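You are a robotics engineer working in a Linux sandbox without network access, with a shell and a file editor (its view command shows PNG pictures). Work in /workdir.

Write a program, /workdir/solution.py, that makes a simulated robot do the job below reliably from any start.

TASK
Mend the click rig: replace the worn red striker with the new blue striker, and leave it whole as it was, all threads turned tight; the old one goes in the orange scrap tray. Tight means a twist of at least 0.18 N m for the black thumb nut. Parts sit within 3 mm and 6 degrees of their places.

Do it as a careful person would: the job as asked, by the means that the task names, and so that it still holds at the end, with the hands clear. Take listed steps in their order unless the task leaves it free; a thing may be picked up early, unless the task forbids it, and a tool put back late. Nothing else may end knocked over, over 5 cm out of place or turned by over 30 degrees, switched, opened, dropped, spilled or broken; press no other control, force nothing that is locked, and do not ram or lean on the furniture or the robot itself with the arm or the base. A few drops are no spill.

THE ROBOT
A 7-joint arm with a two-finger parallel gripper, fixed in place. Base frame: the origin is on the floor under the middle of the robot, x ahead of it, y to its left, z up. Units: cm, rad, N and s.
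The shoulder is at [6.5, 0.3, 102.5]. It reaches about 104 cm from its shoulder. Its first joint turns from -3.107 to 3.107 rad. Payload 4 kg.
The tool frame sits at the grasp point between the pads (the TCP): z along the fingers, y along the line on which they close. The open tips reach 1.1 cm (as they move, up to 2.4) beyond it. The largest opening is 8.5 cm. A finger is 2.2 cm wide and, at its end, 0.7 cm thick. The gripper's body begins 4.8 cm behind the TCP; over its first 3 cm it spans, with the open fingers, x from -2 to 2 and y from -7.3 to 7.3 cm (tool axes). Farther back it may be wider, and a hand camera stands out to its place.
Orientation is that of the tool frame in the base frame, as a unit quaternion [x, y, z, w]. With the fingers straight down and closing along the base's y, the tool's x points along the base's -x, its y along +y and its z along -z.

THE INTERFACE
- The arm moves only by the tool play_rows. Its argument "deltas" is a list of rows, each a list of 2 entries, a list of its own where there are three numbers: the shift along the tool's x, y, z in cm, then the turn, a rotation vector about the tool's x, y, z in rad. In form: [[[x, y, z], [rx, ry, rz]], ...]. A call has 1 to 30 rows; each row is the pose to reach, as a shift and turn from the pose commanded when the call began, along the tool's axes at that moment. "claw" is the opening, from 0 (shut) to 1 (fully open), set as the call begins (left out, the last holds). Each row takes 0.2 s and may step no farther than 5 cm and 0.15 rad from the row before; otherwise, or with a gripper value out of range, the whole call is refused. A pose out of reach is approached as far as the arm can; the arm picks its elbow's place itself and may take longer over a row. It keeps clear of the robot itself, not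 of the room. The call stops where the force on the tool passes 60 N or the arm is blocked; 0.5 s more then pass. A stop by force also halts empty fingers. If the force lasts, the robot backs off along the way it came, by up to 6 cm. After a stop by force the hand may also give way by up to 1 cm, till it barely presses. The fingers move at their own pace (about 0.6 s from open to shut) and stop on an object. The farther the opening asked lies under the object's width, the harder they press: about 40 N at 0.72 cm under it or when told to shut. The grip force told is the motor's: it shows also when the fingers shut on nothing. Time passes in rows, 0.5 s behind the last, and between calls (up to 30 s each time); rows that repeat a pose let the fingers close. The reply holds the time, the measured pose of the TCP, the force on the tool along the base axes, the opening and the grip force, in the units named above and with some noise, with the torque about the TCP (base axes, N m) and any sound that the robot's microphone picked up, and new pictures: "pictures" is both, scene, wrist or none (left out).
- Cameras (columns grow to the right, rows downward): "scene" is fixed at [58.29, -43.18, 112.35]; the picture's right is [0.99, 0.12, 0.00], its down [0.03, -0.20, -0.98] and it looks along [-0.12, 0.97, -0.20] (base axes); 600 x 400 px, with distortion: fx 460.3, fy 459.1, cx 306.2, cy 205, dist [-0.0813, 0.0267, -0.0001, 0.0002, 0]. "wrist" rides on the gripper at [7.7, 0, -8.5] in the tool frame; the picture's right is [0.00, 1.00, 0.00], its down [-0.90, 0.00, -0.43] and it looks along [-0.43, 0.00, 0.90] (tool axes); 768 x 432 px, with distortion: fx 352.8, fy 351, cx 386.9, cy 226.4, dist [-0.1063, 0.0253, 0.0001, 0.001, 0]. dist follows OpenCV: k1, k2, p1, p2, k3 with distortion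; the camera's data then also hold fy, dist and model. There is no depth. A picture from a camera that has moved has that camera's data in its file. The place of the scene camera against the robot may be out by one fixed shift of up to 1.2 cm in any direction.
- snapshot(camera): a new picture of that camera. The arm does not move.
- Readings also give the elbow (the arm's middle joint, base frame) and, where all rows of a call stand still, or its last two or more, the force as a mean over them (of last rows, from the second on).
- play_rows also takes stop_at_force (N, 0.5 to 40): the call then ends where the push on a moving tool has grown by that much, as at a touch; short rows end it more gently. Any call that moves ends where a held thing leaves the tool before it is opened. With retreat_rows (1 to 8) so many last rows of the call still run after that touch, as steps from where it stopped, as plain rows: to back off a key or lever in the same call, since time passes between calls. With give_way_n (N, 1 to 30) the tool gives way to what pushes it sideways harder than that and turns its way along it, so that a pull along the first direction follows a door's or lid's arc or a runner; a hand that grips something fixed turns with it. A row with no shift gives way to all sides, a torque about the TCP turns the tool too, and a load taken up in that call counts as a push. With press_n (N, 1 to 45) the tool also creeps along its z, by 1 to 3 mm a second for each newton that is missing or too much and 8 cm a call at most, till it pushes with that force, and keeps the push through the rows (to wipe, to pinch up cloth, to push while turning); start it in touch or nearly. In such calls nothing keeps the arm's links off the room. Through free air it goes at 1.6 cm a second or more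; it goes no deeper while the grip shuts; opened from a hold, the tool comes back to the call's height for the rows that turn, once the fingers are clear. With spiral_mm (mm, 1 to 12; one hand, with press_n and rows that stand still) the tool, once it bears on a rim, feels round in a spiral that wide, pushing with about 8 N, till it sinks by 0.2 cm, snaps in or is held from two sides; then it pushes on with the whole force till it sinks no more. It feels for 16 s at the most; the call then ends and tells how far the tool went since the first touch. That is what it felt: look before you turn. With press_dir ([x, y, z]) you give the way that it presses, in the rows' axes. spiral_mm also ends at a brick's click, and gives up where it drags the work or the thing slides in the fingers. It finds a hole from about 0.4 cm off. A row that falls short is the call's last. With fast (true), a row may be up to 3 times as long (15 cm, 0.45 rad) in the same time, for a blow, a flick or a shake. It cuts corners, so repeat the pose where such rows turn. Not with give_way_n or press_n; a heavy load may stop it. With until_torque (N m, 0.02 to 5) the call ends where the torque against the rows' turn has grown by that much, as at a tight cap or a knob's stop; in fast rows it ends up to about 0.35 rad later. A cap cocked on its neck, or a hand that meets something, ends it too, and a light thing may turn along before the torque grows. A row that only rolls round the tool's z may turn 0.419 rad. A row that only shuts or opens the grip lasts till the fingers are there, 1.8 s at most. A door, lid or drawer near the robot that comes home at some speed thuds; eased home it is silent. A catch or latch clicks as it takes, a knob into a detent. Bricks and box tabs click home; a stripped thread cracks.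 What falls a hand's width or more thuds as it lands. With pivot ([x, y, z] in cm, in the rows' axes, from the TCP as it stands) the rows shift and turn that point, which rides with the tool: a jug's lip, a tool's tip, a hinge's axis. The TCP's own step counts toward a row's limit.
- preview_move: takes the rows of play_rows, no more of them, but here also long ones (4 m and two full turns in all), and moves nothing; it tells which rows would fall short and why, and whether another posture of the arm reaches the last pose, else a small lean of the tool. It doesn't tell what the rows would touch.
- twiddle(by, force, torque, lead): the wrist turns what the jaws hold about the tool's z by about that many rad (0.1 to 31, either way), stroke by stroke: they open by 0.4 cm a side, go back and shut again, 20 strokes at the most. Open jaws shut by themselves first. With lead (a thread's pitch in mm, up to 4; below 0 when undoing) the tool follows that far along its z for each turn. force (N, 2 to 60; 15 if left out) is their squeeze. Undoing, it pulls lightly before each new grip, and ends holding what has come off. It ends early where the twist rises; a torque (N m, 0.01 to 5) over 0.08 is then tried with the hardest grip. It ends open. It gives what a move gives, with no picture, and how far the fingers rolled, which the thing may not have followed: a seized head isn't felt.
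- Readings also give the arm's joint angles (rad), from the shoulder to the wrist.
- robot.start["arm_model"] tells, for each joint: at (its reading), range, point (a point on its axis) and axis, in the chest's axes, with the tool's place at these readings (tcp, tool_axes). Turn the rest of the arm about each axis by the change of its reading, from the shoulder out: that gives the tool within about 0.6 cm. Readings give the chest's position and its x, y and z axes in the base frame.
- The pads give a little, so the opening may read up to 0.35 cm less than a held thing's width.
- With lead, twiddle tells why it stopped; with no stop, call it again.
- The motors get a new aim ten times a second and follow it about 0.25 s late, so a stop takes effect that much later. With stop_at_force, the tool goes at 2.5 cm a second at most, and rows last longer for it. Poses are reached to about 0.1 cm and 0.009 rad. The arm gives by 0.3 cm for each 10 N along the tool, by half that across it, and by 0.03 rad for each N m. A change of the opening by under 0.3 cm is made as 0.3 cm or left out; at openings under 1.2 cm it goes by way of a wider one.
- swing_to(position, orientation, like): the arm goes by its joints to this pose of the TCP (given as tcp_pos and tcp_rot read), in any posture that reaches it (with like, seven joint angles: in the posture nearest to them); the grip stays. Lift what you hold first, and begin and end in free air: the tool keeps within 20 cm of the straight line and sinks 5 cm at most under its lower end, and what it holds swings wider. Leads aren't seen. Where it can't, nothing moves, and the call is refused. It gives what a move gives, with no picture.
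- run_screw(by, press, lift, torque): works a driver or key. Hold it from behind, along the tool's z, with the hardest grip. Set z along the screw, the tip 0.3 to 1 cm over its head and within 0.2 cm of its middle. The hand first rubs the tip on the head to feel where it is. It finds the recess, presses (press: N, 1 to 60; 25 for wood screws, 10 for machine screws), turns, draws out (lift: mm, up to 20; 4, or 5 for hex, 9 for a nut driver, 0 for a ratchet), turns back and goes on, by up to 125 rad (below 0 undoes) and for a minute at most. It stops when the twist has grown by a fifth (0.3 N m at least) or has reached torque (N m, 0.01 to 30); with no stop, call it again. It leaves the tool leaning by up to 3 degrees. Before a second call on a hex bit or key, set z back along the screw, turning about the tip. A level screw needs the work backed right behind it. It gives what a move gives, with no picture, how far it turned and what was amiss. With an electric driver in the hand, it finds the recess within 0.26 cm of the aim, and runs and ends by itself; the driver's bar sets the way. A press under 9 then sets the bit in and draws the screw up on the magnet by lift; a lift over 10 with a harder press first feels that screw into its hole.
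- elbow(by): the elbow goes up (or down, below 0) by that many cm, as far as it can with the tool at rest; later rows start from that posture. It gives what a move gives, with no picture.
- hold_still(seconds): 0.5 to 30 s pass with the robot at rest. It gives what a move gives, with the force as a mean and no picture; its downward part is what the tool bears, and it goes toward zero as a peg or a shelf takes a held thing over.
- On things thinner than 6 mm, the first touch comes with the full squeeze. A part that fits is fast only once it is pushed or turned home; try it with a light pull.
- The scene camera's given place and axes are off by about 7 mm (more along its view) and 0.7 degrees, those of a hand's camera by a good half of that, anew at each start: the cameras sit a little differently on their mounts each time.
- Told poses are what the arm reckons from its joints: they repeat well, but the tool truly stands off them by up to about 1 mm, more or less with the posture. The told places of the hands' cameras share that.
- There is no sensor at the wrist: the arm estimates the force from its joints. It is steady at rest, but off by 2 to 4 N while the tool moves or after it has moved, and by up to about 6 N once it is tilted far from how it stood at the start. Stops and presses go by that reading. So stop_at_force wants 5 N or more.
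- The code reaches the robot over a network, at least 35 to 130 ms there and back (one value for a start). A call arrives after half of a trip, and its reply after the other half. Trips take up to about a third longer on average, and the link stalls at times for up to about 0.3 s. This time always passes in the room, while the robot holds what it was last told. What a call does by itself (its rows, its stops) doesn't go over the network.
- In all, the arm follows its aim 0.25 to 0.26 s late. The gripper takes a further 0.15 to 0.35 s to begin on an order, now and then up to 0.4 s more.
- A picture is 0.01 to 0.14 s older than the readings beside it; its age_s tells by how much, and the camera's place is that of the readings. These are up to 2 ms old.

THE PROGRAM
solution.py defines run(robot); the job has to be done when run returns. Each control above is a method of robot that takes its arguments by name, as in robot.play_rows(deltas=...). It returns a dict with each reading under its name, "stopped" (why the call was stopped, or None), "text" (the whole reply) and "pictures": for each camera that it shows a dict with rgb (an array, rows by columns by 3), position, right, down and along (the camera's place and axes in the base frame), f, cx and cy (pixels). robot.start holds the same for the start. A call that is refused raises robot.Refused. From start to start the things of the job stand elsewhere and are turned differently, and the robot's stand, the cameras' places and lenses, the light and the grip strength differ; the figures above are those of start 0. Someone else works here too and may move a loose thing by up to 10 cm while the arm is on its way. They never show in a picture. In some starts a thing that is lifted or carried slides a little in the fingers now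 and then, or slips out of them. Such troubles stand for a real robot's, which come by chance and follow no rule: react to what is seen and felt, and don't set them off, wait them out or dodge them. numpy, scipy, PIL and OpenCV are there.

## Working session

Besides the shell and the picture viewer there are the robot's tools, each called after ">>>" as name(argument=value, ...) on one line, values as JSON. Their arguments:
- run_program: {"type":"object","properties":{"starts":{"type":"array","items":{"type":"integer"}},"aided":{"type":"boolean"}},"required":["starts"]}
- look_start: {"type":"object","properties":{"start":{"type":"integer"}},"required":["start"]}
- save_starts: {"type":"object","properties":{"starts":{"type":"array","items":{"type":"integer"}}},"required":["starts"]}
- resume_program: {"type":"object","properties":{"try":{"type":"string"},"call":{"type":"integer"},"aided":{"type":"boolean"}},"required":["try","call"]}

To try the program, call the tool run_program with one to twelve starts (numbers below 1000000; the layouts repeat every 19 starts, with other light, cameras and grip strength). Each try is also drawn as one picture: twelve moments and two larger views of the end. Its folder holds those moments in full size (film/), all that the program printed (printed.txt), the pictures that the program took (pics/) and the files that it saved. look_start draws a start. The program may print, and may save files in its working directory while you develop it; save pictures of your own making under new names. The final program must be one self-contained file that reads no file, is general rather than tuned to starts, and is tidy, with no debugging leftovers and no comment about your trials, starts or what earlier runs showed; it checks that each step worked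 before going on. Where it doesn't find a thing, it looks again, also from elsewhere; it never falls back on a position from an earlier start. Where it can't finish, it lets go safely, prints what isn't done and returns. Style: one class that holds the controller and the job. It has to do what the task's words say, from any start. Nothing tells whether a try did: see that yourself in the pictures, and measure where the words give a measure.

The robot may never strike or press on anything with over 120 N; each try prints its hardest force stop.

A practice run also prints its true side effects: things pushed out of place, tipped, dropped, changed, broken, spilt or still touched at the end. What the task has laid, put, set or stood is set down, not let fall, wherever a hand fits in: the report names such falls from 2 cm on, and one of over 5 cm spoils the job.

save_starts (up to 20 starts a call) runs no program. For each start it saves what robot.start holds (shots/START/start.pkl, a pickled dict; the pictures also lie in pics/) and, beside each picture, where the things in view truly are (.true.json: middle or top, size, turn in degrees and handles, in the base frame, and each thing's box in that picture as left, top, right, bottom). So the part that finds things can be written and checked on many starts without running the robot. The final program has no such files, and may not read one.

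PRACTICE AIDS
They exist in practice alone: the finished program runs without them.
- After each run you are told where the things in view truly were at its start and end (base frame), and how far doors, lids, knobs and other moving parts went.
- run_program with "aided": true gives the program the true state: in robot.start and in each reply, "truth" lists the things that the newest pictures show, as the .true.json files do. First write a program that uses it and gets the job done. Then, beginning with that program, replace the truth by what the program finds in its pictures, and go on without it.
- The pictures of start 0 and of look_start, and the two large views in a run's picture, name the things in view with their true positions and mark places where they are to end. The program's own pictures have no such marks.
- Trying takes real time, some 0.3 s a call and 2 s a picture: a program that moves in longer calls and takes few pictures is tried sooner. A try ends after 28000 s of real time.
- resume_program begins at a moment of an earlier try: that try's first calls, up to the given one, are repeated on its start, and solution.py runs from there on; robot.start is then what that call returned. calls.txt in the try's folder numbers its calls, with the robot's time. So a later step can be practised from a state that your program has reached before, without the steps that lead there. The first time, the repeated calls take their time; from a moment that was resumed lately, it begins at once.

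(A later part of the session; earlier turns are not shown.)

```bash
cd /workdir && ls && ls dev && wc -l src/*.py && md5sum solution.py && cat src/a_vision.py
```

```text
__pycache__
dev
pics
runs
shots
solution.py
src
start0
v
L.py
after1.py
arm.txt
base.py
bias.py
build.sh
cal.py
cal803.txt
cal804.txt
cal808.txt
disc.py
drops.py
e1.py
e2.py
e3.py
e4.py
e5.py
e6.py
ev.sh
exp.py
final_023.py
final_033.py
final_034.py
fix.pkl
geo.py
hand.py
head.py
head2.py
head3.py
head4.py
lg.py
mast.py
mast2.py
mast3.py
mk.sh
mont.py
off.py
p607.py
pblock.py
pmast.py
pmast2.py
pmast3.py
res.py
shape.py
slips.py
src_011
src_013
src_014
src_018
src_020
src_022
src_023
src_033
src_035
sum.py
t1.py
t10.py
t11.py
t12.py
t13.py
t14.py
t15.py
t2.py
t3.py
t4.py
t5.py
t6.py
t7.py
t8.py
t9.py
tv.py
v607.png
v607b.png
vis.py
vmast.png
x1.py
x2.py
x3.py
x4.py
  403 src/a_vision.py
 1069 src/b_job.py
   79 src/c_dev.py
 1551 total
5c72c833feb0c0c2744d362ff1fac06f  solution.py
"""Mend the click rig: strip it down, swap the red striker for the spare, and build it up again.

Units are cm, rad, N and s. Poses are 4 x 4 frames in the robot's base frame. The rig's frame
lies on the table under the middle of the clamp bar, x along the bar, y towards the plate's back.
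"""
from itertools import combinations, islice, product
from types import SimpleNamespace

import cv2
import numpy as np
from scipy.optimize import least_squares
from scipy.spatial.transform import Rotation


# ---------------------------------------------------------------- frames

def frame(place=(0, 0, 0), turn=(0, 0, 0)):
    """A frame from a place and a rotation vector."""
    T = np.eye(4)
    T[:3, :3] = Rotation.from_rotvec(turn).as_matrix()
    T[:3, 3] = place
    return T


def nudge(six):
    return frame(six[:3], six[3:6])


def spin(angle):
    return frame(turn=(0, 0, angle))


def pitch(angle):
    return frame(turn=(0, angle, 0))


def roll(angle):
    return frame(turn=(angle, 0, 0))


def inv(T):
    return np.linalg.inv(T)


def carry(T, points):
    return np.asarray(points, float) @ T[:3, :3].T + T[:3, 3]


def rotvec(T):
    return Rotation.from_matrix(T[:3, :3]).as_rotvec()


def heading(T):
    return np.arctan2(T[1, 0], T[0, 0])


def wrap(angle, period=2 * np.pi):
    return (angle + period / 2) % period - period / 2


def moved(T, shift):
    """T shifted along the base axes."""
    return frame(shift) @ T


def raised(T, height):
    return moved(T, (0, 0, height))


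def apart(A, B):
    return np.linalg.norm(A[:3, 3] - B[:3, 3])


DOWN = roll(np.pi)
YAWS = np.arange(24) * np.pi / 12


# ---------------------------------------------------------------- shapes
# A shape lists convex point sets with their colours, the foremost first.
# None marks a piece that only hides others; a 'hole' hides nothing.

def box(x, y, z):
    return np.array(list(product(x, y, z)), float)


def drum(radius, z, x=0.0):
    turn = np.linspace(0, 2 * np.pi, 40, endpoint=False)
    return np.array([(x + radius * np.cos(t), radius * np.sin(t), h) for h in z for t in turn])


def placed(T, shape):
    return [(carry(T, solid), colour) for solid, colour in shape]


def striker_shape(colour):
    return [(drum(0.3, (5.7, 6.6)), None), (drum(0.77, (2.2, 5.7)), colour), (drum(0.3, (0, 2.2)), None)]


def lying_striker_shape(colour):
    """With its pins and its tip, dark when worn, which tell its ends apart."""
    return [(drum(0.77, (2.3, 5.7)), colour), (drum(0.36, (0.1, 0.6)), 'black' if colour == 'red' else 'white'),
            (drum(0.33, (0.6, 2.3)), 'steel'), (drum(0.28, (5.7, 6.45)), 'steel')]


def holes(height):
    return [(drum(0.47, [height], x), 'hole') for x in (-STUD_X, STUD_X)]


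STUD_X, STRIKER_X = 8.8, 1.6
STRIKER_Z, BUFFER_Z, BLOCK_Z, BAR_Z, NUT_Z, RIG_TOP = 4.1, 9.8, 11.4, 14.0, 14.6, 16.2
BAR_TOP, SPARE_Z, TRAY_FLOOR = 14.6, 0.7, 0.4

KNOB = [(drum(1.355, (0.45, 1.58)), 'black')]
COLLAR = [(drum(0.413, [0]), 'hole'), (drum(0.78, (0, 0.45)), 'brass')]
NUT = [(drum(0.413, [1.58]), 'hole')] + KNOB
BAR = holes(0.6) + [(box((-10.76, 10.76), (-1.18, 1.18), (0, 0.6)), 'yellow')]
BLOCK = holes(2.6) + [(box((-10.08, 10.08), (-1.575, 1.575), [2.6]), 'white'),
                      (box((-10.1, 10.1), (-1.6, 1.6), (0, 2.6)), None)]
BLOCK_SIDE = [(box((x - 1.1, x + 1.1), [1.6], (0.5, 2.1)), 'orange') for x in (-STRIKER_X, STRIKER_X)] + [
    (box((-10.08, 10.08), [1.6], (0.025, 2.575)), 'white'), BLOCK[-1]]
FLIP = frame((0, 0, 2.6)) @ DOWN
BUFFER = [(drum(0.35, [1.4]), 'hole'), (drum(0.79, (-0.04, 1.4)), 'orange')]
TRAY = [(box((-5.86, 5.86), (-4.37, 4.37), (0, 2.42)), 'orange')]
RIG = (placed(frame((-STUD_X, 0, NUT_Z)), KNOB) + placed(frame((STUD_X, 0, NUT_Z)), KNOB)
       + placed(frame((0, 0, BAR_Z)), BAR[2:]) + placed(frame((0, 0, BLOCK_Z)), BLOCK[3:])
       + [(box((-10.2, 10.2), (-1.3, 1.3), (1, BLOCK_Z)), None), (box((-12, 12), (-5.5, 13.5), (0, 1)), 'slate')])


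def finger_reach(width):
    """How far the finger tips stand beyond the TCP at this opening."""
    return 2.4 + 5.7 * (np.sqrt(1 - (width / 11.4 - 0.104) ** 2) - 0.9946)


def finger_solids(width):
    tip, solids = finger_reach(width), []
    for side in (-1, 1):
        y = side * (width / 2 + np.array([0, 0.8, 1.5, 2.7]))
        solids.append(np.r_[box((-1.15, 1.15), y[:2], [tip]), box((-1.15, 1.15), y[[0, 2]], (tip - 1.2, tip - 4))])
        solids.append(np.r_[box((-1.5, 1.5), y[[0, 3]], [tip - 3.7]), box((-2, 2), (y[0], side * 7.3), [-4.8])])
    return solids


# ---------------------------------------------------------------- pictures

def balanced(rgb):
    """The picture scaled so that its lighter greys, mostly the table, come out neutral and equally bright."""
    pixels = rgb[::4, ::4].reshape(-1, 3)
    greys = pixels[np.ptp(pixels, axis=1) <= 0.25 * pixels.max(1)]
    if len(greys) < 50:
        return rgb
    level = greys.sum(1)
    low, high = np.percentile(level, (55, 85))
    return rgb * (170 / np.maximum(greys[(level >= low) & (level <= high)].mean(0), 20))


def make_view(picture):
    eye = np.eye(4)
    axes = np.array([picture['right'], picture['down'], picture['along']], float).T
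    eye[:3, :3] = Rotation.from_matrix(axes).as_matrix()
    eye[:3, 3] = picture['position']
    lens = np.array([[picture['f'], 0, picture['cx']], [0, picture.get('fy', picture['f']), picture['cy']], [0, 0, 1]])
    rgb = balanced(cv2.GaussianBlur(picture['rgb'].astype(np.float32), (0, 0), 0.6))
    return SimpleNamespace(rgb=rgb, told=eye, eye=eye, lens=lens, hand=[],
                           dist=np.array(picture.get('dist', np.zeros(5)), float))


def project(view, points, eye=None):
    eye = view.eye if eye is None else eye
    local = (np.asarray(points, float) - eye[:3, 3]) @ eye[:3, :3]
    depth = np.maximum(local[..., 2], 0.5)
    x, y = local[..., 0] / depth, local[..., 1] / depth
    k1, k2, p1, p2, k3 = view.dist
    r = np.minimum(x * x + y * y, 2.5)
    gain = 1 + r * (k1 + r * (k2 + r * k3))
    u = x * gain + 2 * p1 * x * y + p2 * (r + 2 * x * x)
    v = y * gain + 2 * p2 * x * y + p1 * (r + 2 * y * y)
    return np.stack([u * view.lens[0, 0] + view.lens[0, 2], v * view.lens[1, 1] + view.lens[1, 2]], -1)


def on_level(view, pixels, z):
    """Where the rays of these pixels meet the level plane at height z."""
    flat = cv2.undistortPoints(np.asarray(pixels, float).reshape(-1, 1, 2), view.lens, view.dist)[:, 0]
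    rays = np.c_[flat, np.ones(len(flat))] @ view.eye[:3, :3].T
    return view.eye[:3, 3] + rays * ((z - view.eye[2, 3]) / np.minimum(rays[:, 2], -1e-3))[:, None]


def sample(image, pixels):
    grid = pixels.reshape(len(pixels), -1, 2).astype(np.float32)
    values = cv2.remap(image, grid[..., 0], grid[..., 1], cv2.INTER_LINEAR, borderMode=cv2.BORDER_REPLICATE)
    return values.reshape(pixels.shape[:-1] + image.shape[2:])


def ramp(value, low, high):
    return np.clip((value - low) / (high - low), 0, 1)


def likeness(rgb, colour):
    """How well balanced pixels fit a colour's name, from 0 to 1."""
    r, g, b = rgb[..., 0], rgb[..., 1], rgb[..., 2]
    top = np.maximum(np.maximum(r, g), b) + 6
    warm, hue = ramp((r - b) / top, 0.4, 0.58), (g - b) / np.maximum(r - b, 1)
    if colour == 'yellow':
        return warm * ramp(hue, 0.56, 0.66)
    if colour == 'brass':
        return warm * ramp(hue, 0.4, 0.5)
    if colour == 'orange':
        return warm * ramp(hue, 0.13, 0.22) * ramp(hue, 0.62, 0.53)
    if colour == 'red':
        return warm * ramp(hue, 0.2, 0.1)
    if colour == 'blue':
        return ramp((b - r) / top, 0.4, 0.55) * ramp((b - g) / top, 0.28, 0.4)
    if colour == 'slate':
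        return ramp((b - r) / top, 0.1, 0.22) * ramp((b - g) / top, 0.36, 0.27) * ramp(top, 190, 160)
    return ramp(top, 110, 80) * ramp((top - np.minimum(np.minimum(r, g), b)) / top, 0.5, 0.35)


def covered(view, solids, margin=3):
    """Mask of the pixels behind these convex solids (base frame)."""
    mask = np.zeros(view.rgb.shape[:2], np.uint8)
    for solid in solids:
        mates = solid[:, None] if len(solid) < 20 else np.roll(solid, len(solid) // 2, axis=0)
        dense = np.linspace(solid, mates, 5).reshape(-1, 3)
        dense = dense[(dense - view.eye[:3, 3]) @ view.eye[:3, 2] > 0.5]
        if len(dense):
            cv2.fillConvexPoly(mask, cv2.convexHull(np.clip(project(view, dense), -3000, 3000).astype(np.int32)), 1)
    return cv2.dilate(mask, np.ones((2 * margin + 1,) * 2, np.uint8)) > 0


def patches(mask, least, most=40):
    """The pixels (column, row) of each connected patch of a mask, the largest first."""
    count, labels, stats, _ = cv2.connectedComponentsWithStats(mask.astype(np.uint8))
    order = [k for k in 1 + np.argsort(-stats[1:, 4]) if stats[k, 4] >= least]
    return [np.argwhere(labels == k)[:, ::-1] for k in order[:most]]


def colour_patches(view, colour, least=20):
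    return patches((likeness(view.rgb, colour) > 0.5) & ~covered(view, view.hand), least)


def span(points):
    """Middle, heading and length of a longish cloud of points on a level."""
    middle = points.mean(0)
    axis = np.linalg.svd(points[:, :2] - middle[:2], full_matrices=False)[2][0]
    along = (points[:, :2] - middle[:2]) @ axis
    middle[:2] += axis * (along.max() + along.min()) / 2
    return middle, np.arctan2(axis[1], axis[0]), np.ptp(along)


def outline(view, pose, solid, hidden, spacing=4.0):
    """Visible points on a convex solid's outline (in its own frame), and their outward normals."""
    local = carry(inv(view.eye) @ pose, solid)
    flat = view.lens[0, 0] * local[:, :2] / np.maximum(local[:, 2:], 0.5)
    ring = cv2.convexHull(flat.astype(np.float32), returnPoints=False)[:, 0]
    ring = np.r_[ring, ring[0]]
    run = np.r_[0, np.cumsum(np.linalg.norm(np.diff(flat[ring], axis=0), axis=1))]
    at = np.linspace(0, run[-1], int(np.clip(run[-1] / spacing, 16, 240)), endpoint=False)
    points, ahead = (np.stack([np.interp(a, run, solid[ring, k]) for k in range(3)], 1) for a in (at, at + 0.2))
    pixels = project(view, carry(pose, points))
    along = project(view, carry(pose, ahead)) - pixels
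    normals = along[:, ::-1] * (1, -1) / np.maximum(np.linalg.norm(along, axis=1), 1e-9)[:, None]
    keep = np.all((pixels > 3) & (pixels < np.array(hidden.shape[::-1]) - 4), axis=1)
    keep[keep] = ~hidden[pixels[keep, 1].astype(int), pixels[keep, 0].astype(int)]
    return points[keep], normals[keep]


def outlines(view, pose, shape, blockers=()):
    """Points, normals and colour of each visible outline of a shape."""
    hidden, found = covered(view, list(view.hand) + list(blockers)), []
    for solid, colour in shape:
        if colour:
            found.append((*outline(view, pose, solid, hidden), colour))
        if colour != 'hole':
            hidden = hidden | covered(view, [carry(pose, solid)])
    return [entry for entry in found if len(entry[0])]


def edge_strength(inner, outer, colour):
    """How strongly two colours, from either side of an outline, speak for a thing's edge."""
    if colour == 'hole':
        return ramp((outer - inner).mean(-1), 0, 40)
    step = ramp(np.linalg.norm(outer - inner, axis=-1), 3, 40)
    if colour == 'steel':
        return step
    if colour == 'white':
        return step * ramp((inner - outer).mean(-1), -12, 4)
    return step * likeness(inner, colour) * (1 - 0.9 * likeness(outer, colour))


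def find_edges(view, pixels, normals, colour, reach):
    """Offsets along the normals to the thing's edge, finer than a pixel, and their weights."""
    t = np.arange(-reach - 2.5, reach + 2.6, 0.5)
    line = pixels[:, None] + t[None, :, None] * normals[:, None]
    side = normals[:, None, ::-1] * (1, -1)
    colours = (sample(view.rgb, line - side) + sample(view.rgb, line) + sample(view.rgb, line + side)) / 3
    strength = edge_strength(colours[:, :-10], colours[:, 10:], colour)
    slope = np.linalg.norm(colours[:, 7:-3] - colours[:, 3:-7], axis=-1)
    best = np.argmax(strength * np.sqrt(slope) * (1 - 0.3 * np.abs(t[5:-5]) / reach), axis=1)
    rows = np.arange(len(pixels))
    window = colours[rows[:, None], best[:, None] + np.arange(11)]
    step = window[:, -1] - window[:, 0]
    share = np.einsum('ntc,nc->nt', window - window[:, :1], step) / np.maximum((step ** 2).sum(1), 1)[:, None]
    return t[best + 10] - 0.5 * (np.clip(share, -0.2, 1.2).sum(1) - 0.5), strength[rows, best]


def fit(views, pose, shape, freedom, blockers=(), mount_freedom=(0,) * 6, reaches=(8, 4, 2.5)):
    """Refine a thing's pose on its outlines in the views.

    freedom: how far the pose may be out (three shifts, three turns, in its own frame).
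    mount_freedom: the same for the camera on its mount, which is then fitted too.
    reaches: how many pixels to either side an edge is sought, round by round.
    """
    sigma = np.r_[freedom, mount_freedom].astype(float)
    free, x, eyes = sigma > 0, np.zeros(12), [view.eye for view in views]
    views = [SimpleNamespace(**vars(view)) for view in views]

    def misfit(values):
        y = np.zeros(12)
        y[free] = values
        at, fix = pose @ nudge(y), nudge(y[6:])
        return np.concatenate([((project(views[k], carry(at, points), eyes[k] @ fix) - goal) * normals).sum(1)
                               for k, points, normals, goal, _ in marks])

    for reach in reaches:
        at, marks = pose @ nudge(x), []
        for k, view in enumerate(views):
            view.eye = eyes[k] @ nudge(x[6:])
            for points, normals, colour in outlines(view, at, shape, blockers):
                pixels = project(view, carry(at, points))
                offset, weight = find_edges(view, pixels, normals, colour, reach)
                if colour == 'hole':
                    weight[weight > 0.2] *= 3
                marks.append((k, points, normals, pixels + offset[:, None] * normals, weight))
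        if not marks:
            return SimpleNamespace(pose=pose, mount=np.eye(4), match=0.0, count=0, sought=0)
        weight, scale = np.concatenate([mark[4] for mark in marks]), reach / 4
        for _ in range(4):
            trust = np.sqrt(weight / (1 + (misfit(x[free]) / scale) ** 2))
            x[free] = least_squares(lambda v: np.r_[trust * misfit(v), v / sigma[free]], x[free],
                                    x_scale=sigma[free], method='lm', max_nfev=40).x
    good = (np.abs(misfit(x[free])) < 1.2) & (weight > 0.2)
    return SimpleNamespace(pose=pose @ nudge(x), mount=nudge(x[6:]),
                           match=good.mean(), count=good.sum(), sought=len(good))


def spot_rig(view):
    """The rig's rough pose from one picture: the yellow bar's length gives its distance, the plate its back."""
    best, eye = None, view.eye[:3, 3]
    for patch in colour_patches(view, 'yellow', 60)[:5]:
        middle, yaw, length = span(on_level(view, patch, eye[2] - 1))
        middle = eye + (middle - eye) * 22 / length
        if np.hypot(*middle[:2]) > 130:
            continue
        for turn in (yaw, yaw + np.pi):
            guess = frame(middle - (0, 0, BAR_TOP), (0, 0, turn))
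            found = fit([view], guess, RIG, (4, 4, 4, 0, 0, 0.15), reaches=(24, 12, 6, 3))
            if found.match > 0.62 and found.count > 60 and (best is None or found.match > best.match):
                best = found
    return best


def dark_spots(view, level):
    """Places on a level where the picture shows a small dark spot, such as a hole."""
    grey = view.rgb.mean(-1)
    size = int(1.8 * view.lens[0, 0] / (view.eye[2, 3] - level)) | 1
    around = cv2.morphologyEx(grey, cv2.MORPH_CLOSE, np.ones((size, size), np.uint8))
    mask = (around > 140) & (grey < 0.68 * around) & ~covered(view, view.hand)
    spots = [on_level(view, patch, level) for patch in patches(mask, 12, 150)]
    return [spot.mean(0) for spot in spots if 0.4 < span(spot)[2] < 1.5]


def hole_pairs(view, level, distance):
    """Pairs of holes on a level, that far apart and with a light surface between them."""
    for first, second in combinations(dark_spots(view, level), 2):
        if abs(np.linalg.norm(first - second) - distance) < 0.7:
            between = sample(view.rgb, project(view, np.linspace(first, second, 30)[2:-2]))
            if np.mean(between.min(-1) > 135) > 0.75:
                yield np.array([first, second])


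def coil_pairs(view, level):
    """Pairs of copper patches on a level, as far apart as the coils that show in the block's sides."""
    spots = [on_level(view, patch, level).mean(0) for patch in colour_patches(view, 'orange', 60)]
    return [np.array(pair) for pair in combinations(spots, 2) if abs(np.linalg.norm(pair[0] - pair[1]) - 3.2) < 0.5]


def disc_contrast(view, pose):
    """How much the two steel discs stand out from the top of a coil block at this pose."""
    inner, outer = (np.array([sample(view.rgb, project(view, carry(pose, drum(radius, [2.6], x))))
                              for x in (-STRIKER_X, STRIKER_X)]) for radius in (0.85, 1.42))
    return np.linalg.norm(np.median(inner - outer, axis=1), axis=1).max()


def is_bare(view, points, blockers):
    """Whether these points of the table are mostly in sight and all of one plain grey."""
    pixels = np.rint(project(view, points)).astype(int)
    hidden = covered(view, list(view.hand) + list(blockers))
    pixels = pixels[np.all((pixels >= 0) & (pixels < hidden.shape[::-1]), axis=1)]
    pixels = pixels[~hidden[pixels[:, 1], pixels[:, 0]]]
    if len(pixels) < len(points) / 3:
        return False
    colours = view.rgb[pixels[:, 1], pixels[:, 0]]
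    plain = (np.ptp(colours, axis=1) < 35) & (colours.mean(1) > 0.6 * np.median(colours))
    return np.median(colours) > 100 and plain.mean() > 0.985
```

```bash
cd /workdir && sed -n 1,540p src/b_job.py
```

```text
# ---------------------------------------------------------------- parts and room

def new_rest(kind, shape, at, freedom, low=0.15):
    """A way in which a part may come to rest, with what then shows of it, in a level frame under it: its stance.

    at: the part's frame in the stance. freedom: as for fit. low: the height of the finger tips that take it.
    """
    return SimpleNamespace(kind=kind, shape=placed(at, shape), at=at, freedom=freedom, low=low,
                           turns=(0, np.pi) if kind in ('lying', 'aside') else (0,))


def lying(shape, radius, held_at):
    """A round part on its side, its top towards the stance's x."""
    return new_rest('lying', shape, frame((-held_at, 0, radius)) @ pitch(np.pi / 2), (1, 1, 0, 0, 0, 0.3))


def upturned(shape, height):
    return new_rest('upturned', shape, frame((0, 0, height)) @ pitch(np.pi), (1, 1, 0, 0, 0, 0))


def propped(shape, kind='propped', at=np.eye(4), cant=0.2, low=0.15):
    """A long part that may rest partly on something else."""
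    return new_rest(kind, shape, at, (1, 1, 1, cant, 0.1, 0.15), low)


def resting(part, pose):
    """The way in which a part at this pose rests, and its stance."""
    rest = min(part.rests, key=lambda rest: abs(rest.at[2, 2] - pose[2, 2]))
    return rest, max((pose @ spin(turn) @ inv(rest.at) for turn in rest.turns), key=lambda T: T[2, 2])


def new_part(name, shape, colour, width=0.0, play=0.0, low=0.0, draw=0.0, squeeze=0.0, long=False, fallen=()):
    """A loose thing, its frame in the middle of its foot.

    width, play, squeeze: the jaws on it, how much wider they open, and as asked (soft things are not gripped fully).
    low: the finger tips' height over its foot. draw: how deep it sits in or on its seat.
    fallen: the ways in which it may rest besides standing.
    Filled in later are pose (where it was last), home (its place in the rig), and where it may wait:
    in a socket, or else on the table near a spot. foot is its height over the table as it waits.
    """
    points = np.concatenate([solid for solid, _ in shape])
    hover = max(points[:, 2].max() - low + 2, 4.5 if long else 3.5)
    standing = new_rest('standing', shape, np.eye(4), (1, 1, 0, 0, 0, 0.15 if points[:, 0].max() > 2 else 0), low)
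    return SimpleNamespace(name=name, shape=shape, colour=colour, bounds=(points.min(0), points.max(0)),
                           width=width, play=play, draw=draw, squeeze=squeeze, hover=hover, long=long,
                           rests=[standing, *fallen], pose=None, home=None, socket=None, spot=None, foot=0.0)


def holds(part, rest):
    """(cost, yaw, tilt, x, y) of the tool on a part.

    One that stands is taken from above, a long one off its middle, so that the camera sees one of its holes.
    One that has fallen over is taken from far over, so that it can be turned up; where there is no room
    for that, it is taken from above, if need be by its ends, and moved first.
    """
    if part.long:
        return [(cost, yaw, 0, x * np.cos(yaw), 0) for cost, x in ((0, 2), (10, 4.5)) for yaw in (0, np.pi)]
    if rest.kind == 'lying':
        middle, shifts = rest.at[0, 3] + part.bounds[1][2] / 2, (0, 0.6, -0.6)
        return ([(0, np.pi, CAMERA_UP, 0, 0), (0, 0, CAMERA_DOWN, 0, 0)]
                + [(20 + abs(tilt) + abs(x) / 2, yaw, tilt, x, 0)
                   for yaw, tilt, x in product((0, np.pi), (0, 0.4, -0.4), shifts)]
                + [(23 + abs(y) / 2, yaw, 0, middle, y) for yaw, y in product((np.pi / 2, -np.pi / 2), shifts)])
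    if rest.kind == 'upturned':
        return [(0 if tilt else 20, yaw, tilt, 0, 0) for yaw in YAWS for tilt in (CAMERA_UP, CAMERA_DOWN, 0)]
    return [(6 * tilt, yaw, tilt, 0, 0) for yaw in YAWS for tilt in ((0,) if part.shape is NUT else (0, 0.25, 0.4))]


def endwise(grip):
    """Whether the pads bear on the foot and the top of a part with this frame in the tool's."""
    return abs(grip[1, 2]) > 0.7


def breadth(part, grip):
    return part.bounds[1][2] if endwise(grip) else part.width


def jaws_around(part, grip):
    return breadth(part, grip) + part.play


def hold_on(part, rest, yaw, tilt, x, y):
    """The tool's frame in a part's stance."""
    height = rest.low + PAD * np.cos(tilt) + 1.1 * abs(np.sin(tilt))
    pads = frame((x, y, height), (0, 0, yaw)) @ DOWN @ pitch(tilt)
    return pads @ frame((0, 0, PAD - finger_reach(breadth(part, inv(pads) @ rest.at))))


def squared(part, grip):
    """A part's frame in the tool's, as the pads leave it: they centre it, but it may slide and pitch between them."""
    if endwise(grip):
        middle = frame((0, 0, breadth(part, grip) / 2)) @ roll(np.pi / 2)
        return squared(part, grip @ middle) @ inv(middle)
    turned = np.pi if grip[1, 1] > 0 else 0
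    place = grip[0, 3], np.clip(grip[1, 3], -0.08, 0.08), grip[2, 3]
    return frame(place) @ pitch(np.arctan2(-grip[0, 2], -grip[2, 2])) @ DOWN @ spin(turned)


def hand_balls(opening):
    """Fingers, links, palm, camera and wrist as balls (x, y, z, radius) in the tool's frame."""
    tip, half = finger_reach(opening), opening / 2
    balls = [(x, side * (half + 0.35 + 0.15 * back), tip - 0.35 - back, 0.35)
             for x in (-0.75, 0, 0.75) for side in (-1, 1) for back in (0, 0.7, 1.4, 2.1, 2.8)]
    balls += [(x, side * (half + y), z, 1.2) for x in (-0.7, 0.7) for side in (-1, 1)
              for y, z in ((1.3, -2.6), (1.8, -4.5), (2.6, -6.5))]
    balls += [(0, 0, -7, 2.3), (-4.3, 0, -8.7, 2.0), (8, 0, -9.2, 2.0), (5.5, 0, -10.5, 1.2)]
    return np.array(balls + [(0, 0, -z, 4.3 if z < 18 else 5.5) for z in (11.5, 15, 20, 25, 31)])


def gap(points, pose, bounds):
    """Distances of points from a box, below zero inside it."""
    local = carry(inv(pose), points)
    out = np.maximum(bounds[0] - local, local - bounds[1])
    return np.linalg.norm(np.maximum(out, 0), axis=1) + np.minimum(out.max(1), 0)


def clear_heights(poses, balls, boxes):
    """The least height of each tool pose at which its balls pass all boxes 2 cm aside or 1 cm above."""
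    points, radii = np.array([carry(pose, balls[:, :3]) for pose in poses]), balls[:, 3]
    flat, lifts = points.reshape(-1, 3).copy(), []
    for pose, bounds in boxes:
        levels = carry(pose, box(*np.transpose(bounds)))[:, 2]
        flat[:, 2] = levels.mean()
        near = gap(flat, pose, bounds).reshape(len(poses), -1) < radii + 2
        lifts.append(np.where(near, levels.max() + 1 + radii - points[..., 2], -np.inf).max(1))
    return np.array(poses)[:, 2, 3] + np.max(lifts, axis=0)


WORK_PLACE = np.array([(-45, -28, 0), (45, 20, 0)])
CLUTTER = np.array([(-90, -90, 0), (90, 90, 2.5)])
PLATE = np.array([(-12, -5.5, -1), (12, 13.5, 1)])
STAND = np.array([(-1.2, -1.2, -SPARE_Z), (1.2, 1.2, 2.2)])

# Boxes in the rig's frame that the hand keeps out of.
FIXTURES = [np.array(corners, float) for corners in (
    [(-90, -90, -9), (90, 90, 0)],          # table
    [(-90, 17, 0), (90, 90, 27)],           # instruction card
    [(-90, -3, 0), (-50, 90, 27)],          # next work place
    PLATE,
    [(-3.5, -3, 0), (3.5, 10, 5)],          # mouse
    [(-10.2, -1.3, 0), (10.2, 1.3, 6.3)],   # guide
    *([(x - r, -r, 0), (x + r, r, top)]     # posts and their studs
      for x in (-STUD_X, STUD_X) for r, top in ((0.8, BLOCK_Z), (0.4, RIG_TOP))))]

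UPPER_ARM, FOREARM, ARM_SPAN, WRIST_BACK, FULL_OPENING, PAD = 42.1, 31.4, 72.0, 31.0, 8.5, 0.7
THREAD_PITCH, NUT_TORQUE, NUT_ENTERED = 1.25, 0.4, 0.8
TABLE_FRONT, DISCS_SHOW = -22.0, 8.0

# The robot's own mast, the room that its head may take up, and a first joint's angle that keeps the arm off both.
OWN_MAST, OWN_HEAD, FRONT = np.array([(-6, 17.5, 0), (-6, 17.5, 150)]), np.array([(-19, 10, 147.5), (7, 30, 160)]), 0.55

# The two tilts of the tool, a quarter turn apart, at which the hand still clears the table.
CAMERA_UP, CAMERA_DOWN = 0.9, 0.9 - np.pi / 2

# From where the rig is first looked at: x, y, yaw and height of the tool in the rig's frame.
SURVEY = [(2, -12, 0, 36), (2, 0, 0, 29), (0, 1, np.pi / 2, 25), (-3, 0, np.pi, 25),
          (-7, 0, 0, 23), (11, 0, 0, 23), (3, 0, 0, 22.7)]

# Sideways shifts with which a part is offered to its seat: three spirals from the middle, each wider than the last.
PROBES = [carry(spin(2.4 * k + count), (0.06 * np.sqrt(k), 0, 0)) for count in (7, 12, 20) for k in range(count)]

# Where else a held part is sought in the fingers: shifts along the tool's x and z, and a pitch.
SLIDES = [(0, 0.6, 0), (0, 0, 0.1), (0, 0, -0.1), (0.7, 0, 0), (-0.7, 0, 0), (0, 0, 0.3), (0, 0, -0.3)]


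class RigMender:
    """Moves the arm and does the job. InterruptedError ends one attempt at a step; RuntimeError ends the job."""

    def __init__(self, robot):
        self.robot = robot
        self.arm = robot.start['arm_model']
        self.chest = np.eye(4)
        self.chest[:3, :3] = np.array(robot.start['chest axes'], float).T
        self.chest[:3, 3] = robot.start['chest position']
        self.shoulder = carry(self.chest, self.arm['point'][1])
        self.read(robot.start)
        self.aim = self.tool
        self.mount = np.eye(4)
        self.rig = self.held = self.grip = self.overview = None

        fallen = lying(KNOB + COLLAR[1:], 1.355, 1.3), upturned(COLLAR + KNOB, 1.58)
        self.nuts = [new_part(f'{side} thumb nut', NUT, 'black', 2.8, 1.6, 0.35, 1.6, fallen=fallen)
                     for side in ('left', 'right')]
        self.bar = new_part('clamp bar', BAR, 'yellow', 2.4, 1.6, 0.13, 2.2, long=True, fallen=[propped(BAR)])
        fallen = (propped(BLOCK), propped(BLOCK_SIDE, 'aside', frame((0, 1.3, 1.6)) @ roll(np.pi / 2), 0.02, 1.9),
                  propped(placed(FLIP, BLOCK), 'upturned', FLIP, 0.02, 1.5))
        self.block = new_part('coil block', BLOCK, 'white', 3.2, 1.8, 0.7, 4.8, long=True, fallen=fallen)
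        self.buffer, self.good_buffer = (
            new_part(name, BUFFER, 'orange', 1.6, 1.8, 0.25, 0.9, squeeze=0.8, fallen=[lying(BUFFER[1:], 0.79, 0.9)])
            for name in ('buffer', 'other buffer'))
        self.worn, self.spare, self.good = (
            new_part(f'{name} striker', striker_shape(colour), colour, 1.6, 1.8, 3.6, 2.2,
                     fallen=[lying(lying_striker_shape(colour), 0.77, 4.3)])
            for name, colour in (('worn', 'red'), ('new', 'blue'), ('other', 'blue')))
        self.tray = new_part('scrap tray', TRAY, 'orange')
        self.parts = self.nuts + [self.bar, self.block, self.buffer, self.good_buffer,
                                  self.worn, self.spare, self.good, self.tray]

    # ------------------------------------------------------------ the arm

    def read(self, reply):
        self.tool = frame(reply['tcp_pos'], Rotation.from_quat(reply['tcp_rot']).as_rotvec())
        self.width, self.joints = reply['width'], reply['joint angles']
        self.stopped = reply.get('stopped') or ''

    def follow_load(self):
        """Keep the held part's pose up to date, and notice when it has gone."""
        part = self.held
        if part:
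            part.pose = self.tool @ self.grip
            if 'left the tool' in self.stopped or self.width < breadth(part, self.grip) - 0.65:
                self.held = None
                raise InterruptedError(f'the {part.name} slipped out of the fingers')

    def held_upright(self):
        """Whether the held part's top is towards the palm."""
        return self.grip[2, 2] < -0.85

    def forward(self, joints):
        T = np.eye(4)
        T[:3, :3], T[:3, 3] = np.array(self.arm['tool_axes']).T, self.arm['tcp']
        for k in reversed(range(7)):
            turn = frame(self.arm['point'][k], np.array(self.arm['axis'][k]) * (joints[k] - self.arm['at'][k]))
            T = turn @ frame(-np.array(self.arm['point'][k])) @ T
        return self.chest @ T

    def wrist_from_shoulder(self, goal):
        return carry(goal, (0, 0, -WRIST_BACK)) - self.shoulder

    def posture(self, goal):
        """Joint angles for a tool pose, away from all limits, the elbow as upright as the robot's own body allows."""
        wrist = self.wrist_from_shoulder(goal)
        if np.linalg.norm(wrist) > ARM_SPAN + 0.9:
            return None
        bearing = np.arctan2(wrist[1], wrist[0])

        def misfit(joints, lean):
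            T = self.forward(joints)
            return np.r_[T[:3, 3] - goal[:3, 3], 30 * rotvec(T @ inv(goal)), 3 * (joints[2] - lean)]

        for lean in (0, -0.3, -0.6, -0.9, -1.2):
            guess = bearing + lean, 0.6, lean, 1.3, 0, 1.2, wrap(heading(goal) - bearing)
            solved = least_squares(misfit, guess, args=(lean,), method='lm')
            elbow = carry(spin(solved.x[0]) @ pitch(solved.x[1]), (0, 0, UPPER_ARM))
            links = self.shoulder + np.r_[np.linspace(elbow, 0, 12), np.linspace(elbow, wrist, 12)]
            if gap(links, np.eye(4), OWN_HEAD)[0] > 5.4 and gap(links, np.eye(4), OWN_MAST).min() > 11:
                break
        low, high = np.array(self.arm['range']).T
        fits = solved.cost < 0.01 and np.all((solved.x > low + 0.08) & (solved.x < high - 0.08)) and solved.x[5] > 0.3
        return solved.x if fits else None

    def within_reach(self, goal):
        """The pose, drawn level towards the shoulder as far as the arm needs."""
        wrist = self.wrist_from_shoulder(goal)
        room = np.sqrt(max(ARM_SPAN ** 2 - wrist[2] ** 2, 0)) / np.hypot(*wrist[:2])
        return moved(goal, np.r_[wrist[:2] * min(room - 1, 0), 0])

    def line(self, goal, step=3.0, rest=1, **options):
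        """Go straight to a pose; tell whether the tool got there unhindered."""
        while True:
            way = inv(self.aim) @ goal
            shift, turn = way[:3, 3], rotvec(way)
            count = int(np.ceil(max(np.linalg.norm(shift) / step, np.linalg.norm(turn) / 0.12, 1)))
            shares = [k / count for k in range(1, min(count, 30 - rest) + 1)]
            shares += [1.0] * rest if shares[-1] == 1 else []
            rows = [[(shift * share).tolist(), (turn * share).tolist()] for share in shares]
            self.read(self.robot.play_rows(deltas=rows, **options))
            share = shares[-1]
            if "row's line" in self.stopped:
                share = (inv(self.aim) @ self.tool)[:3, 3] @ shift / max(shift @ shift, 1e-9)
            self.aim = self.aim @ frame(shift * share, turn * share)
            if apart(self.aim, self.tool) > 0.6 or 'measured one' in self.stopped:
                self.aim = self.tool
            self.follow_load()
            if self.stopped or share == 1:
                return not self.stopped

    def must_go(self, goal, **options):
        if not self.line(goal, **options):
            raise InterruptedError(f'a move was cut short: {self.stopped}')

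    def swing_in(self, joints, goal):
        """Go by the joints to a pose in this posture; tell whether the arm had a way there."""
        try:
            self.read(self.robot.swing_to(position=goal[:3, 3].tolist(), like=joints.tolist(),
                                          orientation=Rotation.from_matrix(goal[:3, :3]).as_quat().tolist()))
        except self.robot.Refused:
            return False
        self.aim = self.tool if self.stopped else goal
        self.follow_load()
        return True

    def face_front(self, joints):
        """Take up this posture turned to the front, if its elbow is on the side of the robot's own head."""
        if joints is not None and joints[0] > FRONT and joints[1] > 0:
            joints = np.r_[FRONT, joints[1:]]
            self.swing_in(joints, self.forward(joints))

    def leave_own_head(self):
        """If the arm is on the side of the robot's own head, dip the forearm under it and turn to the front."""
        if self.joints[0] > FRONT and self.joints[1] > 0:
            dip = max(self.tool[2, 3] - self.shoulder[2], 0) / FOREARM
            joints = self.joints + dip * np.array([0, 0, 0, 1, 0, -1, 0])
            self.swing_in(joints, self.forward(joints))
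            self.face_front(joints)

    def swing(self, goal):
        """Go to a pose by the joints, elbow up; tell whether the arm had a way there."""
        joints = self.posture(goal)
        if joints is None or not self.swing_in(joints, goal):
            return False
        why = self.stopped
        if "robot's body" in why:
            self.leave_own_head()
        if why:
            raise InterruptedError(f'a swing was cut short: {why}')
        return True

    def over(self, goal):
        """The pose above this one at which hand and load pass over the rig."""
        hang = 3.5 if not self.held else max(3.5, np.linalg.norm(self.grip[:3, 3]))
        return self.within_reach(raised(goal, max(self.rig[2, 3] + RIG_TOP + hang + 3 - goal[2, 3], 0)))

    def cross_to(self, goal):
        """Rise and swing over a pose, if need be by way of an upright hand; tell whether the arm had a way."""
        above = self.over(self.aim)
        if above[2, 3] > self.aim[2, 3] + 0.3:
            self.must_go(above, rest=0)
        above = self.over(goal)
        detours = self.within_reach(frame(above[:3, 3], (0, 0, heading(above))) @ DOWN), self.lookout(0, -10, height=28)
        return self.swing(above) or any(self.swing(detour) and self.swing(above) for detour in detours)

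    def hump(self, goal, lane):
        """Tool poses, a row apart, from over this pose to over another, as low as hand and load can pass.

        The way has one hump with sloping sides. Its middle half keeps in front of the lane, a y in the rig's frame.
        """
        shares, turn = np.linspace(0, 1, 41), rotvec(inv(self.aim) @ goal)

        def poses(track):
            return [moved(self.aim @ frame(turn=turn * share), place - self.aim[:3, 3]) for *place, share in track]

        track = np.c_[np.linspace(self.aim[:3, 3], goal[:3, 3], len(shares)), shares]
        behind = np.maximum(carry(inv(self.rig), track[:, :3])[:, 1] - lane, 0)
        track[:, :3] -= np.outer(behind * ramp(np.abs(shares - 0.5), 0.5, 0.25), self.rig[:3, 1])
        load = carry(self.grip, box(*np.linspace(*self.held.bounds, 5).T))
        balls = np.r_[hand_balls(self.width), np.c_[load, np.zeros(len(load))]]
        heights = clear_heights(poses(track), balls, self.obstacles(self.held) + [(self.rig, CLUTTER)])
        heights[[0, -1]] = np.maximum(heights[[0, -1]], track[[0, -1], 2])
        heights = np.minimum(np.maximum.accumulate(heights), np.maximum.accumulate(heights[::-1])[::-1])
        run = np.r_[0, np.cumsum(np.linalg.norm(np.diff(track[:, :2], axis=0), axis=1))]
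        track[:, 2] = (heights - 2.5 * np.abs(run[:, None] - run)).max(1)
        steps = np.diff(track, axis=0)
        rows = np.maximum(np.linalg.norm(steps[:, :3], axis=1) / 2, steps[:, 3] * np.linalg.norm(turn) / 0.12)
        rows = np.r_[0, np.cumsum(rows)]
        marks = np.linspace(0, rows[-1], int(rows[-1]) + 2)
        return poses(np.transpose([np.interp(marks, rows, column) for column in track.T]))

    def rows_to(self, poses):
        return [[(inv(self.aim) @ pose)[:3, 3].tolist(), rotvec(inv(self.aim) @ pose).tolist()] for pose in poses]

    def low_way(self, goal):
        """The lower of the ways straight to a pose and round the rig's front; None if the arm cannot follow it."""
        way = min((self.hump(goal, lane) for lane in (np.inf, -7.5)),
                  key=lambda way: sum(pose[2, 3] - self.rig[2, 3] for pose in way))
        rows = self.rows_to(way[:-1:len(way) // 30 + 1] + way[-1:])
        return None if 'would fall short' in self.robot.preview_move(deltas=rows) else way

    def glide(self, goal):
        """Carry the held part low to a pose; tell whether the arm got there."""
        way = self.low_way(goal)
        if not way:
            return False
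        if apart(way[0], self.aim) > 0.3:
            self.must_go(way[0], step=2.0, rest=0)
        for leg in (way[k:k + 29] for k in range(1, len(way), 29)):
            self.read(self.robot.play_rows(deltas=self.rows_to(leg + leg[-1:])))
            self.aim = self.tool if self.stopped else leg[-1]
            self.follow_load()
            if self.stopped:
                return False
        return apart(goal, self.aim) < 0.01 or self.line(goal, step=2.0)

    def travel(self, goal):
        """Go to a pose: with a load by a low way if there is one, else up, across and down."""
        if self.held and (np.allclose(goal, self.aim, atol=0.01) or self.glide(goal)):
            return
        if not self.cross_to(goal):
            raise InterruptedError('the arm has no way to a pose')
        if apart(goal, self.aim) > 0.01:
            self.must_go(goal, step=2.0)
        else:
            self.read(self.robot.hold_still(seconds=0.5))

    def jaws(self, width):
        self.line(self.aim, rest=0, claw=width / FULL_OPENING)

    def feel(self, goal, force=6, step=0.2):
        """Creep towards a pose; tell whether something was touched on the way."""
        return not self.line(goal, step=step, rest=0, stop_at_force=force)

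    def twiddle(self, angle, **options):
        """Turn a nut along its thread; give how far the fingers rolled.

        If earlier strokes have left the elbow swung far out, the open hand first comes down on the nut anew.
        """
        if abs(self.joints[2]) > 1.3 and self.width > 3.5:
            goal = frame(self.aim[:3, 3], (0, 0, heading(self.rig))) @ DOWN
            self.travel(raised(goal, 3))
            self.must_go(goal, step=0.4, stop_at_force=10)
        reply = self.robot.twiddle(by=angle, lead=np.copysign(THREAD_PITCH, angle), force=30, **options)
        self.read(reply)
        self.aim = self.tool
        if self.width < 1:
            raise InterruptedError('the nut is not between the fingers')
        return reply['fingers rolled']

    # ------------------------------------------------------------ room for the hand

    def known(self, *but):
        """The things whose poses are known, but for these."""
        return [part for part in self.parts if part.pose is not None and not any(part is other for other in but)]

    def obstacles(self, *but):
        boxes = [(self.rig, bounds) for bounds in FIXTURES] + [(part.pose, part.bounds) for part in self.known(*but)]
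        return boxes + ([] if self.spare.socket is None else [(self.spare.socket, STAND)])

    def ranked(self, options, boxes, lift):
        """Of (cost, tool pose, opening) options, the poses that the arm can reach and rise from, the roomiest first."""
        free = []
        for cost, goal, opening in options:
            balls = hand_balls(opening)
            points = carry(goal, balls[:, :3])
            room = np.array([(gap(points, pose, bounds) - balls[:, 3]).min() for pose, bounds in boxes])
            if room.min() > -0.15:
                free.append((cost + (np.maximum(1 - room, 0) ** 2).sum(), len(free), goal))
        for _, _, goal in sorted(free):
            if all(self.posture(pose) is not None for pose in (goal, raised(goal, lift), self.over(goal))):
                yield goal

    def handiest(self, goals, lift, most=6):
        """The first of these tool poses to which the load can be carried low, or else the very first; or None."""
        tried = []
        for goal in islice(goals, most):
            if self.low_way(raised(goal, lift)):
                return goal
            tried.append(goal)
        return tried[0] if tried else None

    def twist(self, goal):
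        """The cost of turning the camera away from along the rig, and of a long turn of the wrist with a load."""
        if self.held and not self.held_upright():
            return 0.5 * np.linalg.norm(rotvec(inv(self.aim) @ goal))
        wrist = self.wrist_from_shoulder(goal)
        turn = abs(wrap(heading(goal) - np.arctan2(wrist[1], wrist[0])) - self.joints[6]) if self.held else 0
        return 0.15 * abs(wrap(heading(goal) - heading(self.rig))) + 0.2 * max(turn - 1, 0)

    def plan_grip(self, part, pose):
        """The tool's pose for taking a part that rests at this pose, or None."""
        rest, stance = resting(part, pose)
        goals = [(cost, stance @ hold_on(part, rest, *hold)) for cost, *hold in holds(part, rest)]
        options = [(cost + self.twist(goal), goal, jaws_around(part, inv(goal) @ pose)) for cost, goal in goals]
        return next(self.ranked(options, self.obstacles(part), max(part.hover, part.draw + 1)), None)

    def plan_place(self, part, stance, rest):
        """The held part's pose as it rests at a stance, a round one turned so that the hand has room; or None.

        Leaning fingers may touch down a little before the part. One that is not yet standing is
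        laid so that a leaning hand can take it again.
        """
        def will_do(goal):
            if rest is part.rests[0]:
                return True
            again = self.plan_grip(part, goal @ self.grip)
            return again is not None and again[2, 2] > -0.9

        early = 0.0 if self.held_upright() else 0.5
        goals = [raised(stance, early) @ spin(yaw) @ rest.at @ spin(turn) @ inv(self.grip)
                 for yaw in (YAWS[:1] if part.long else YAWS) for turn in rest.turns]
        options = [(self.twist(goal), goal, jaws_around(part, self.grip)) for goal in goals]
        goals = (raised(goal, -early) for goal in self.ranked(options, self.obstacles(part), part.draw + 1))
        goal = self.handiest(filter(will_do, goals), 3.5)
        return None if goal is None else goal @ self.grip

    def plan_scrap(self):
        """Tool poses that put the held striker's tip on the tray's floor while it leans far over or lies."""
        options, leans = [], (0.7, 0.9, 1.05) if self.held_upright() else (np.pi / 2,)
        for yaw, lean, turn in product(YAWS, leans, (0, np.pi)):
            pose = self.tray.pose @ spin(yaw) @ frame((3, 0, TRAY_FLOOR + 0.25)) @ pitch(-lean) @ spin(turn)
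            options.append((np.sin(yaw) ** 2 - 3 * lean, pose @ inv(self.grip), jaws_around(self.worn, self.grip)))
        return self.ranked(options, self.obstacles(self.worn, self.tray), 4)

    # ------------------------------------------------------------ seeing

    def look(self):
        view = make_view(self.robot.snapshot(camera='wrist')['pictures']['wrist'])
        view.eye = view.told @ self.mount
        view.hand = [carry(self.tool, solid) for solid in finger_solids(self.width)]
        return view

    def lookout(self, x, y, yaw=0.0, height=24.0):
        """A pose for looking down on the table, in the rig's frame."""
        return self.within_reach(self.rig @ frame((x, y, height), (0, 0, yaw)) @ DOWN)

    def blockers(self, part, pose, shape):
        """Solids that may stand between the camera and a part of this pose and shape."""
        top = max(carry(pose, solid)[:, 2].max() for solid, _ in shape) - self.rig[2, 3]
        studs = [carry(self.rig, drum(0.4 if top > BLOCK_Z else 0.8, (top, RIG_TOP), x)) for x in (-STUD_X, STUD_X)]
        solids = [carry(other.pose, solid) for other in self.known(part, self.tray)
                  for solid, colour in other.shape if colour != 'hole']
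        return (studs if top < RIG_TOP - 0.5 else []) + [
            solid for solid in solids if solid[:, 2].max() > self.rig[2, 3] + top - 0.3]

    def match(self, view, part, guess, shape, freedom, least=0.6):
        """The fit of a part's shape near a guess, if the picture bears it out."""
        found = fit([view], guess, shape, freedom, self.blockers(part, guess, shape), reaches=(12, 6, 3, 2.5))
        return found if found.match > least and found.count >= (40 if part.long else 10) else None

    def near_seat(self, part):
        if part.pose is None or part.home is None:
            return False
        x, y, z = (inv(part.home) @ part.pose)[:3, 3]
        return np.hypot(x, y) < 1.0 and z > -1

    def on_seat(self, view, part, height=0.0):
        """The part's pose, if the picture shows it about this high over its seat; its very home, if it is there."""
        shape = KNOB if part.shape is NUT else part.shape
        found = self.match(view, part, raised(part.home, height), shape, (0.03, 0.03, 0.4, 0, 0, 0))
        return found and (part.home if apart(found.pose, part.home) < 0.22 else found.pose)

    def levels(self, part):
        """What a part may rest on: (pose, bounds, height of its top)."""
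        boxes = [(self.rig, WORK_PLACE)]
        if part.home is not None:
            boxes += [(self.rig, PLATE)] + [(other.pose, other.bounds) for other in self.known(part) if other.long]
        return [(pose, bounds, pose[2, 3] + bounds[1][2]) for pose, bounds in boxes]

    def marks(self, view, part, rest, size, height):
```

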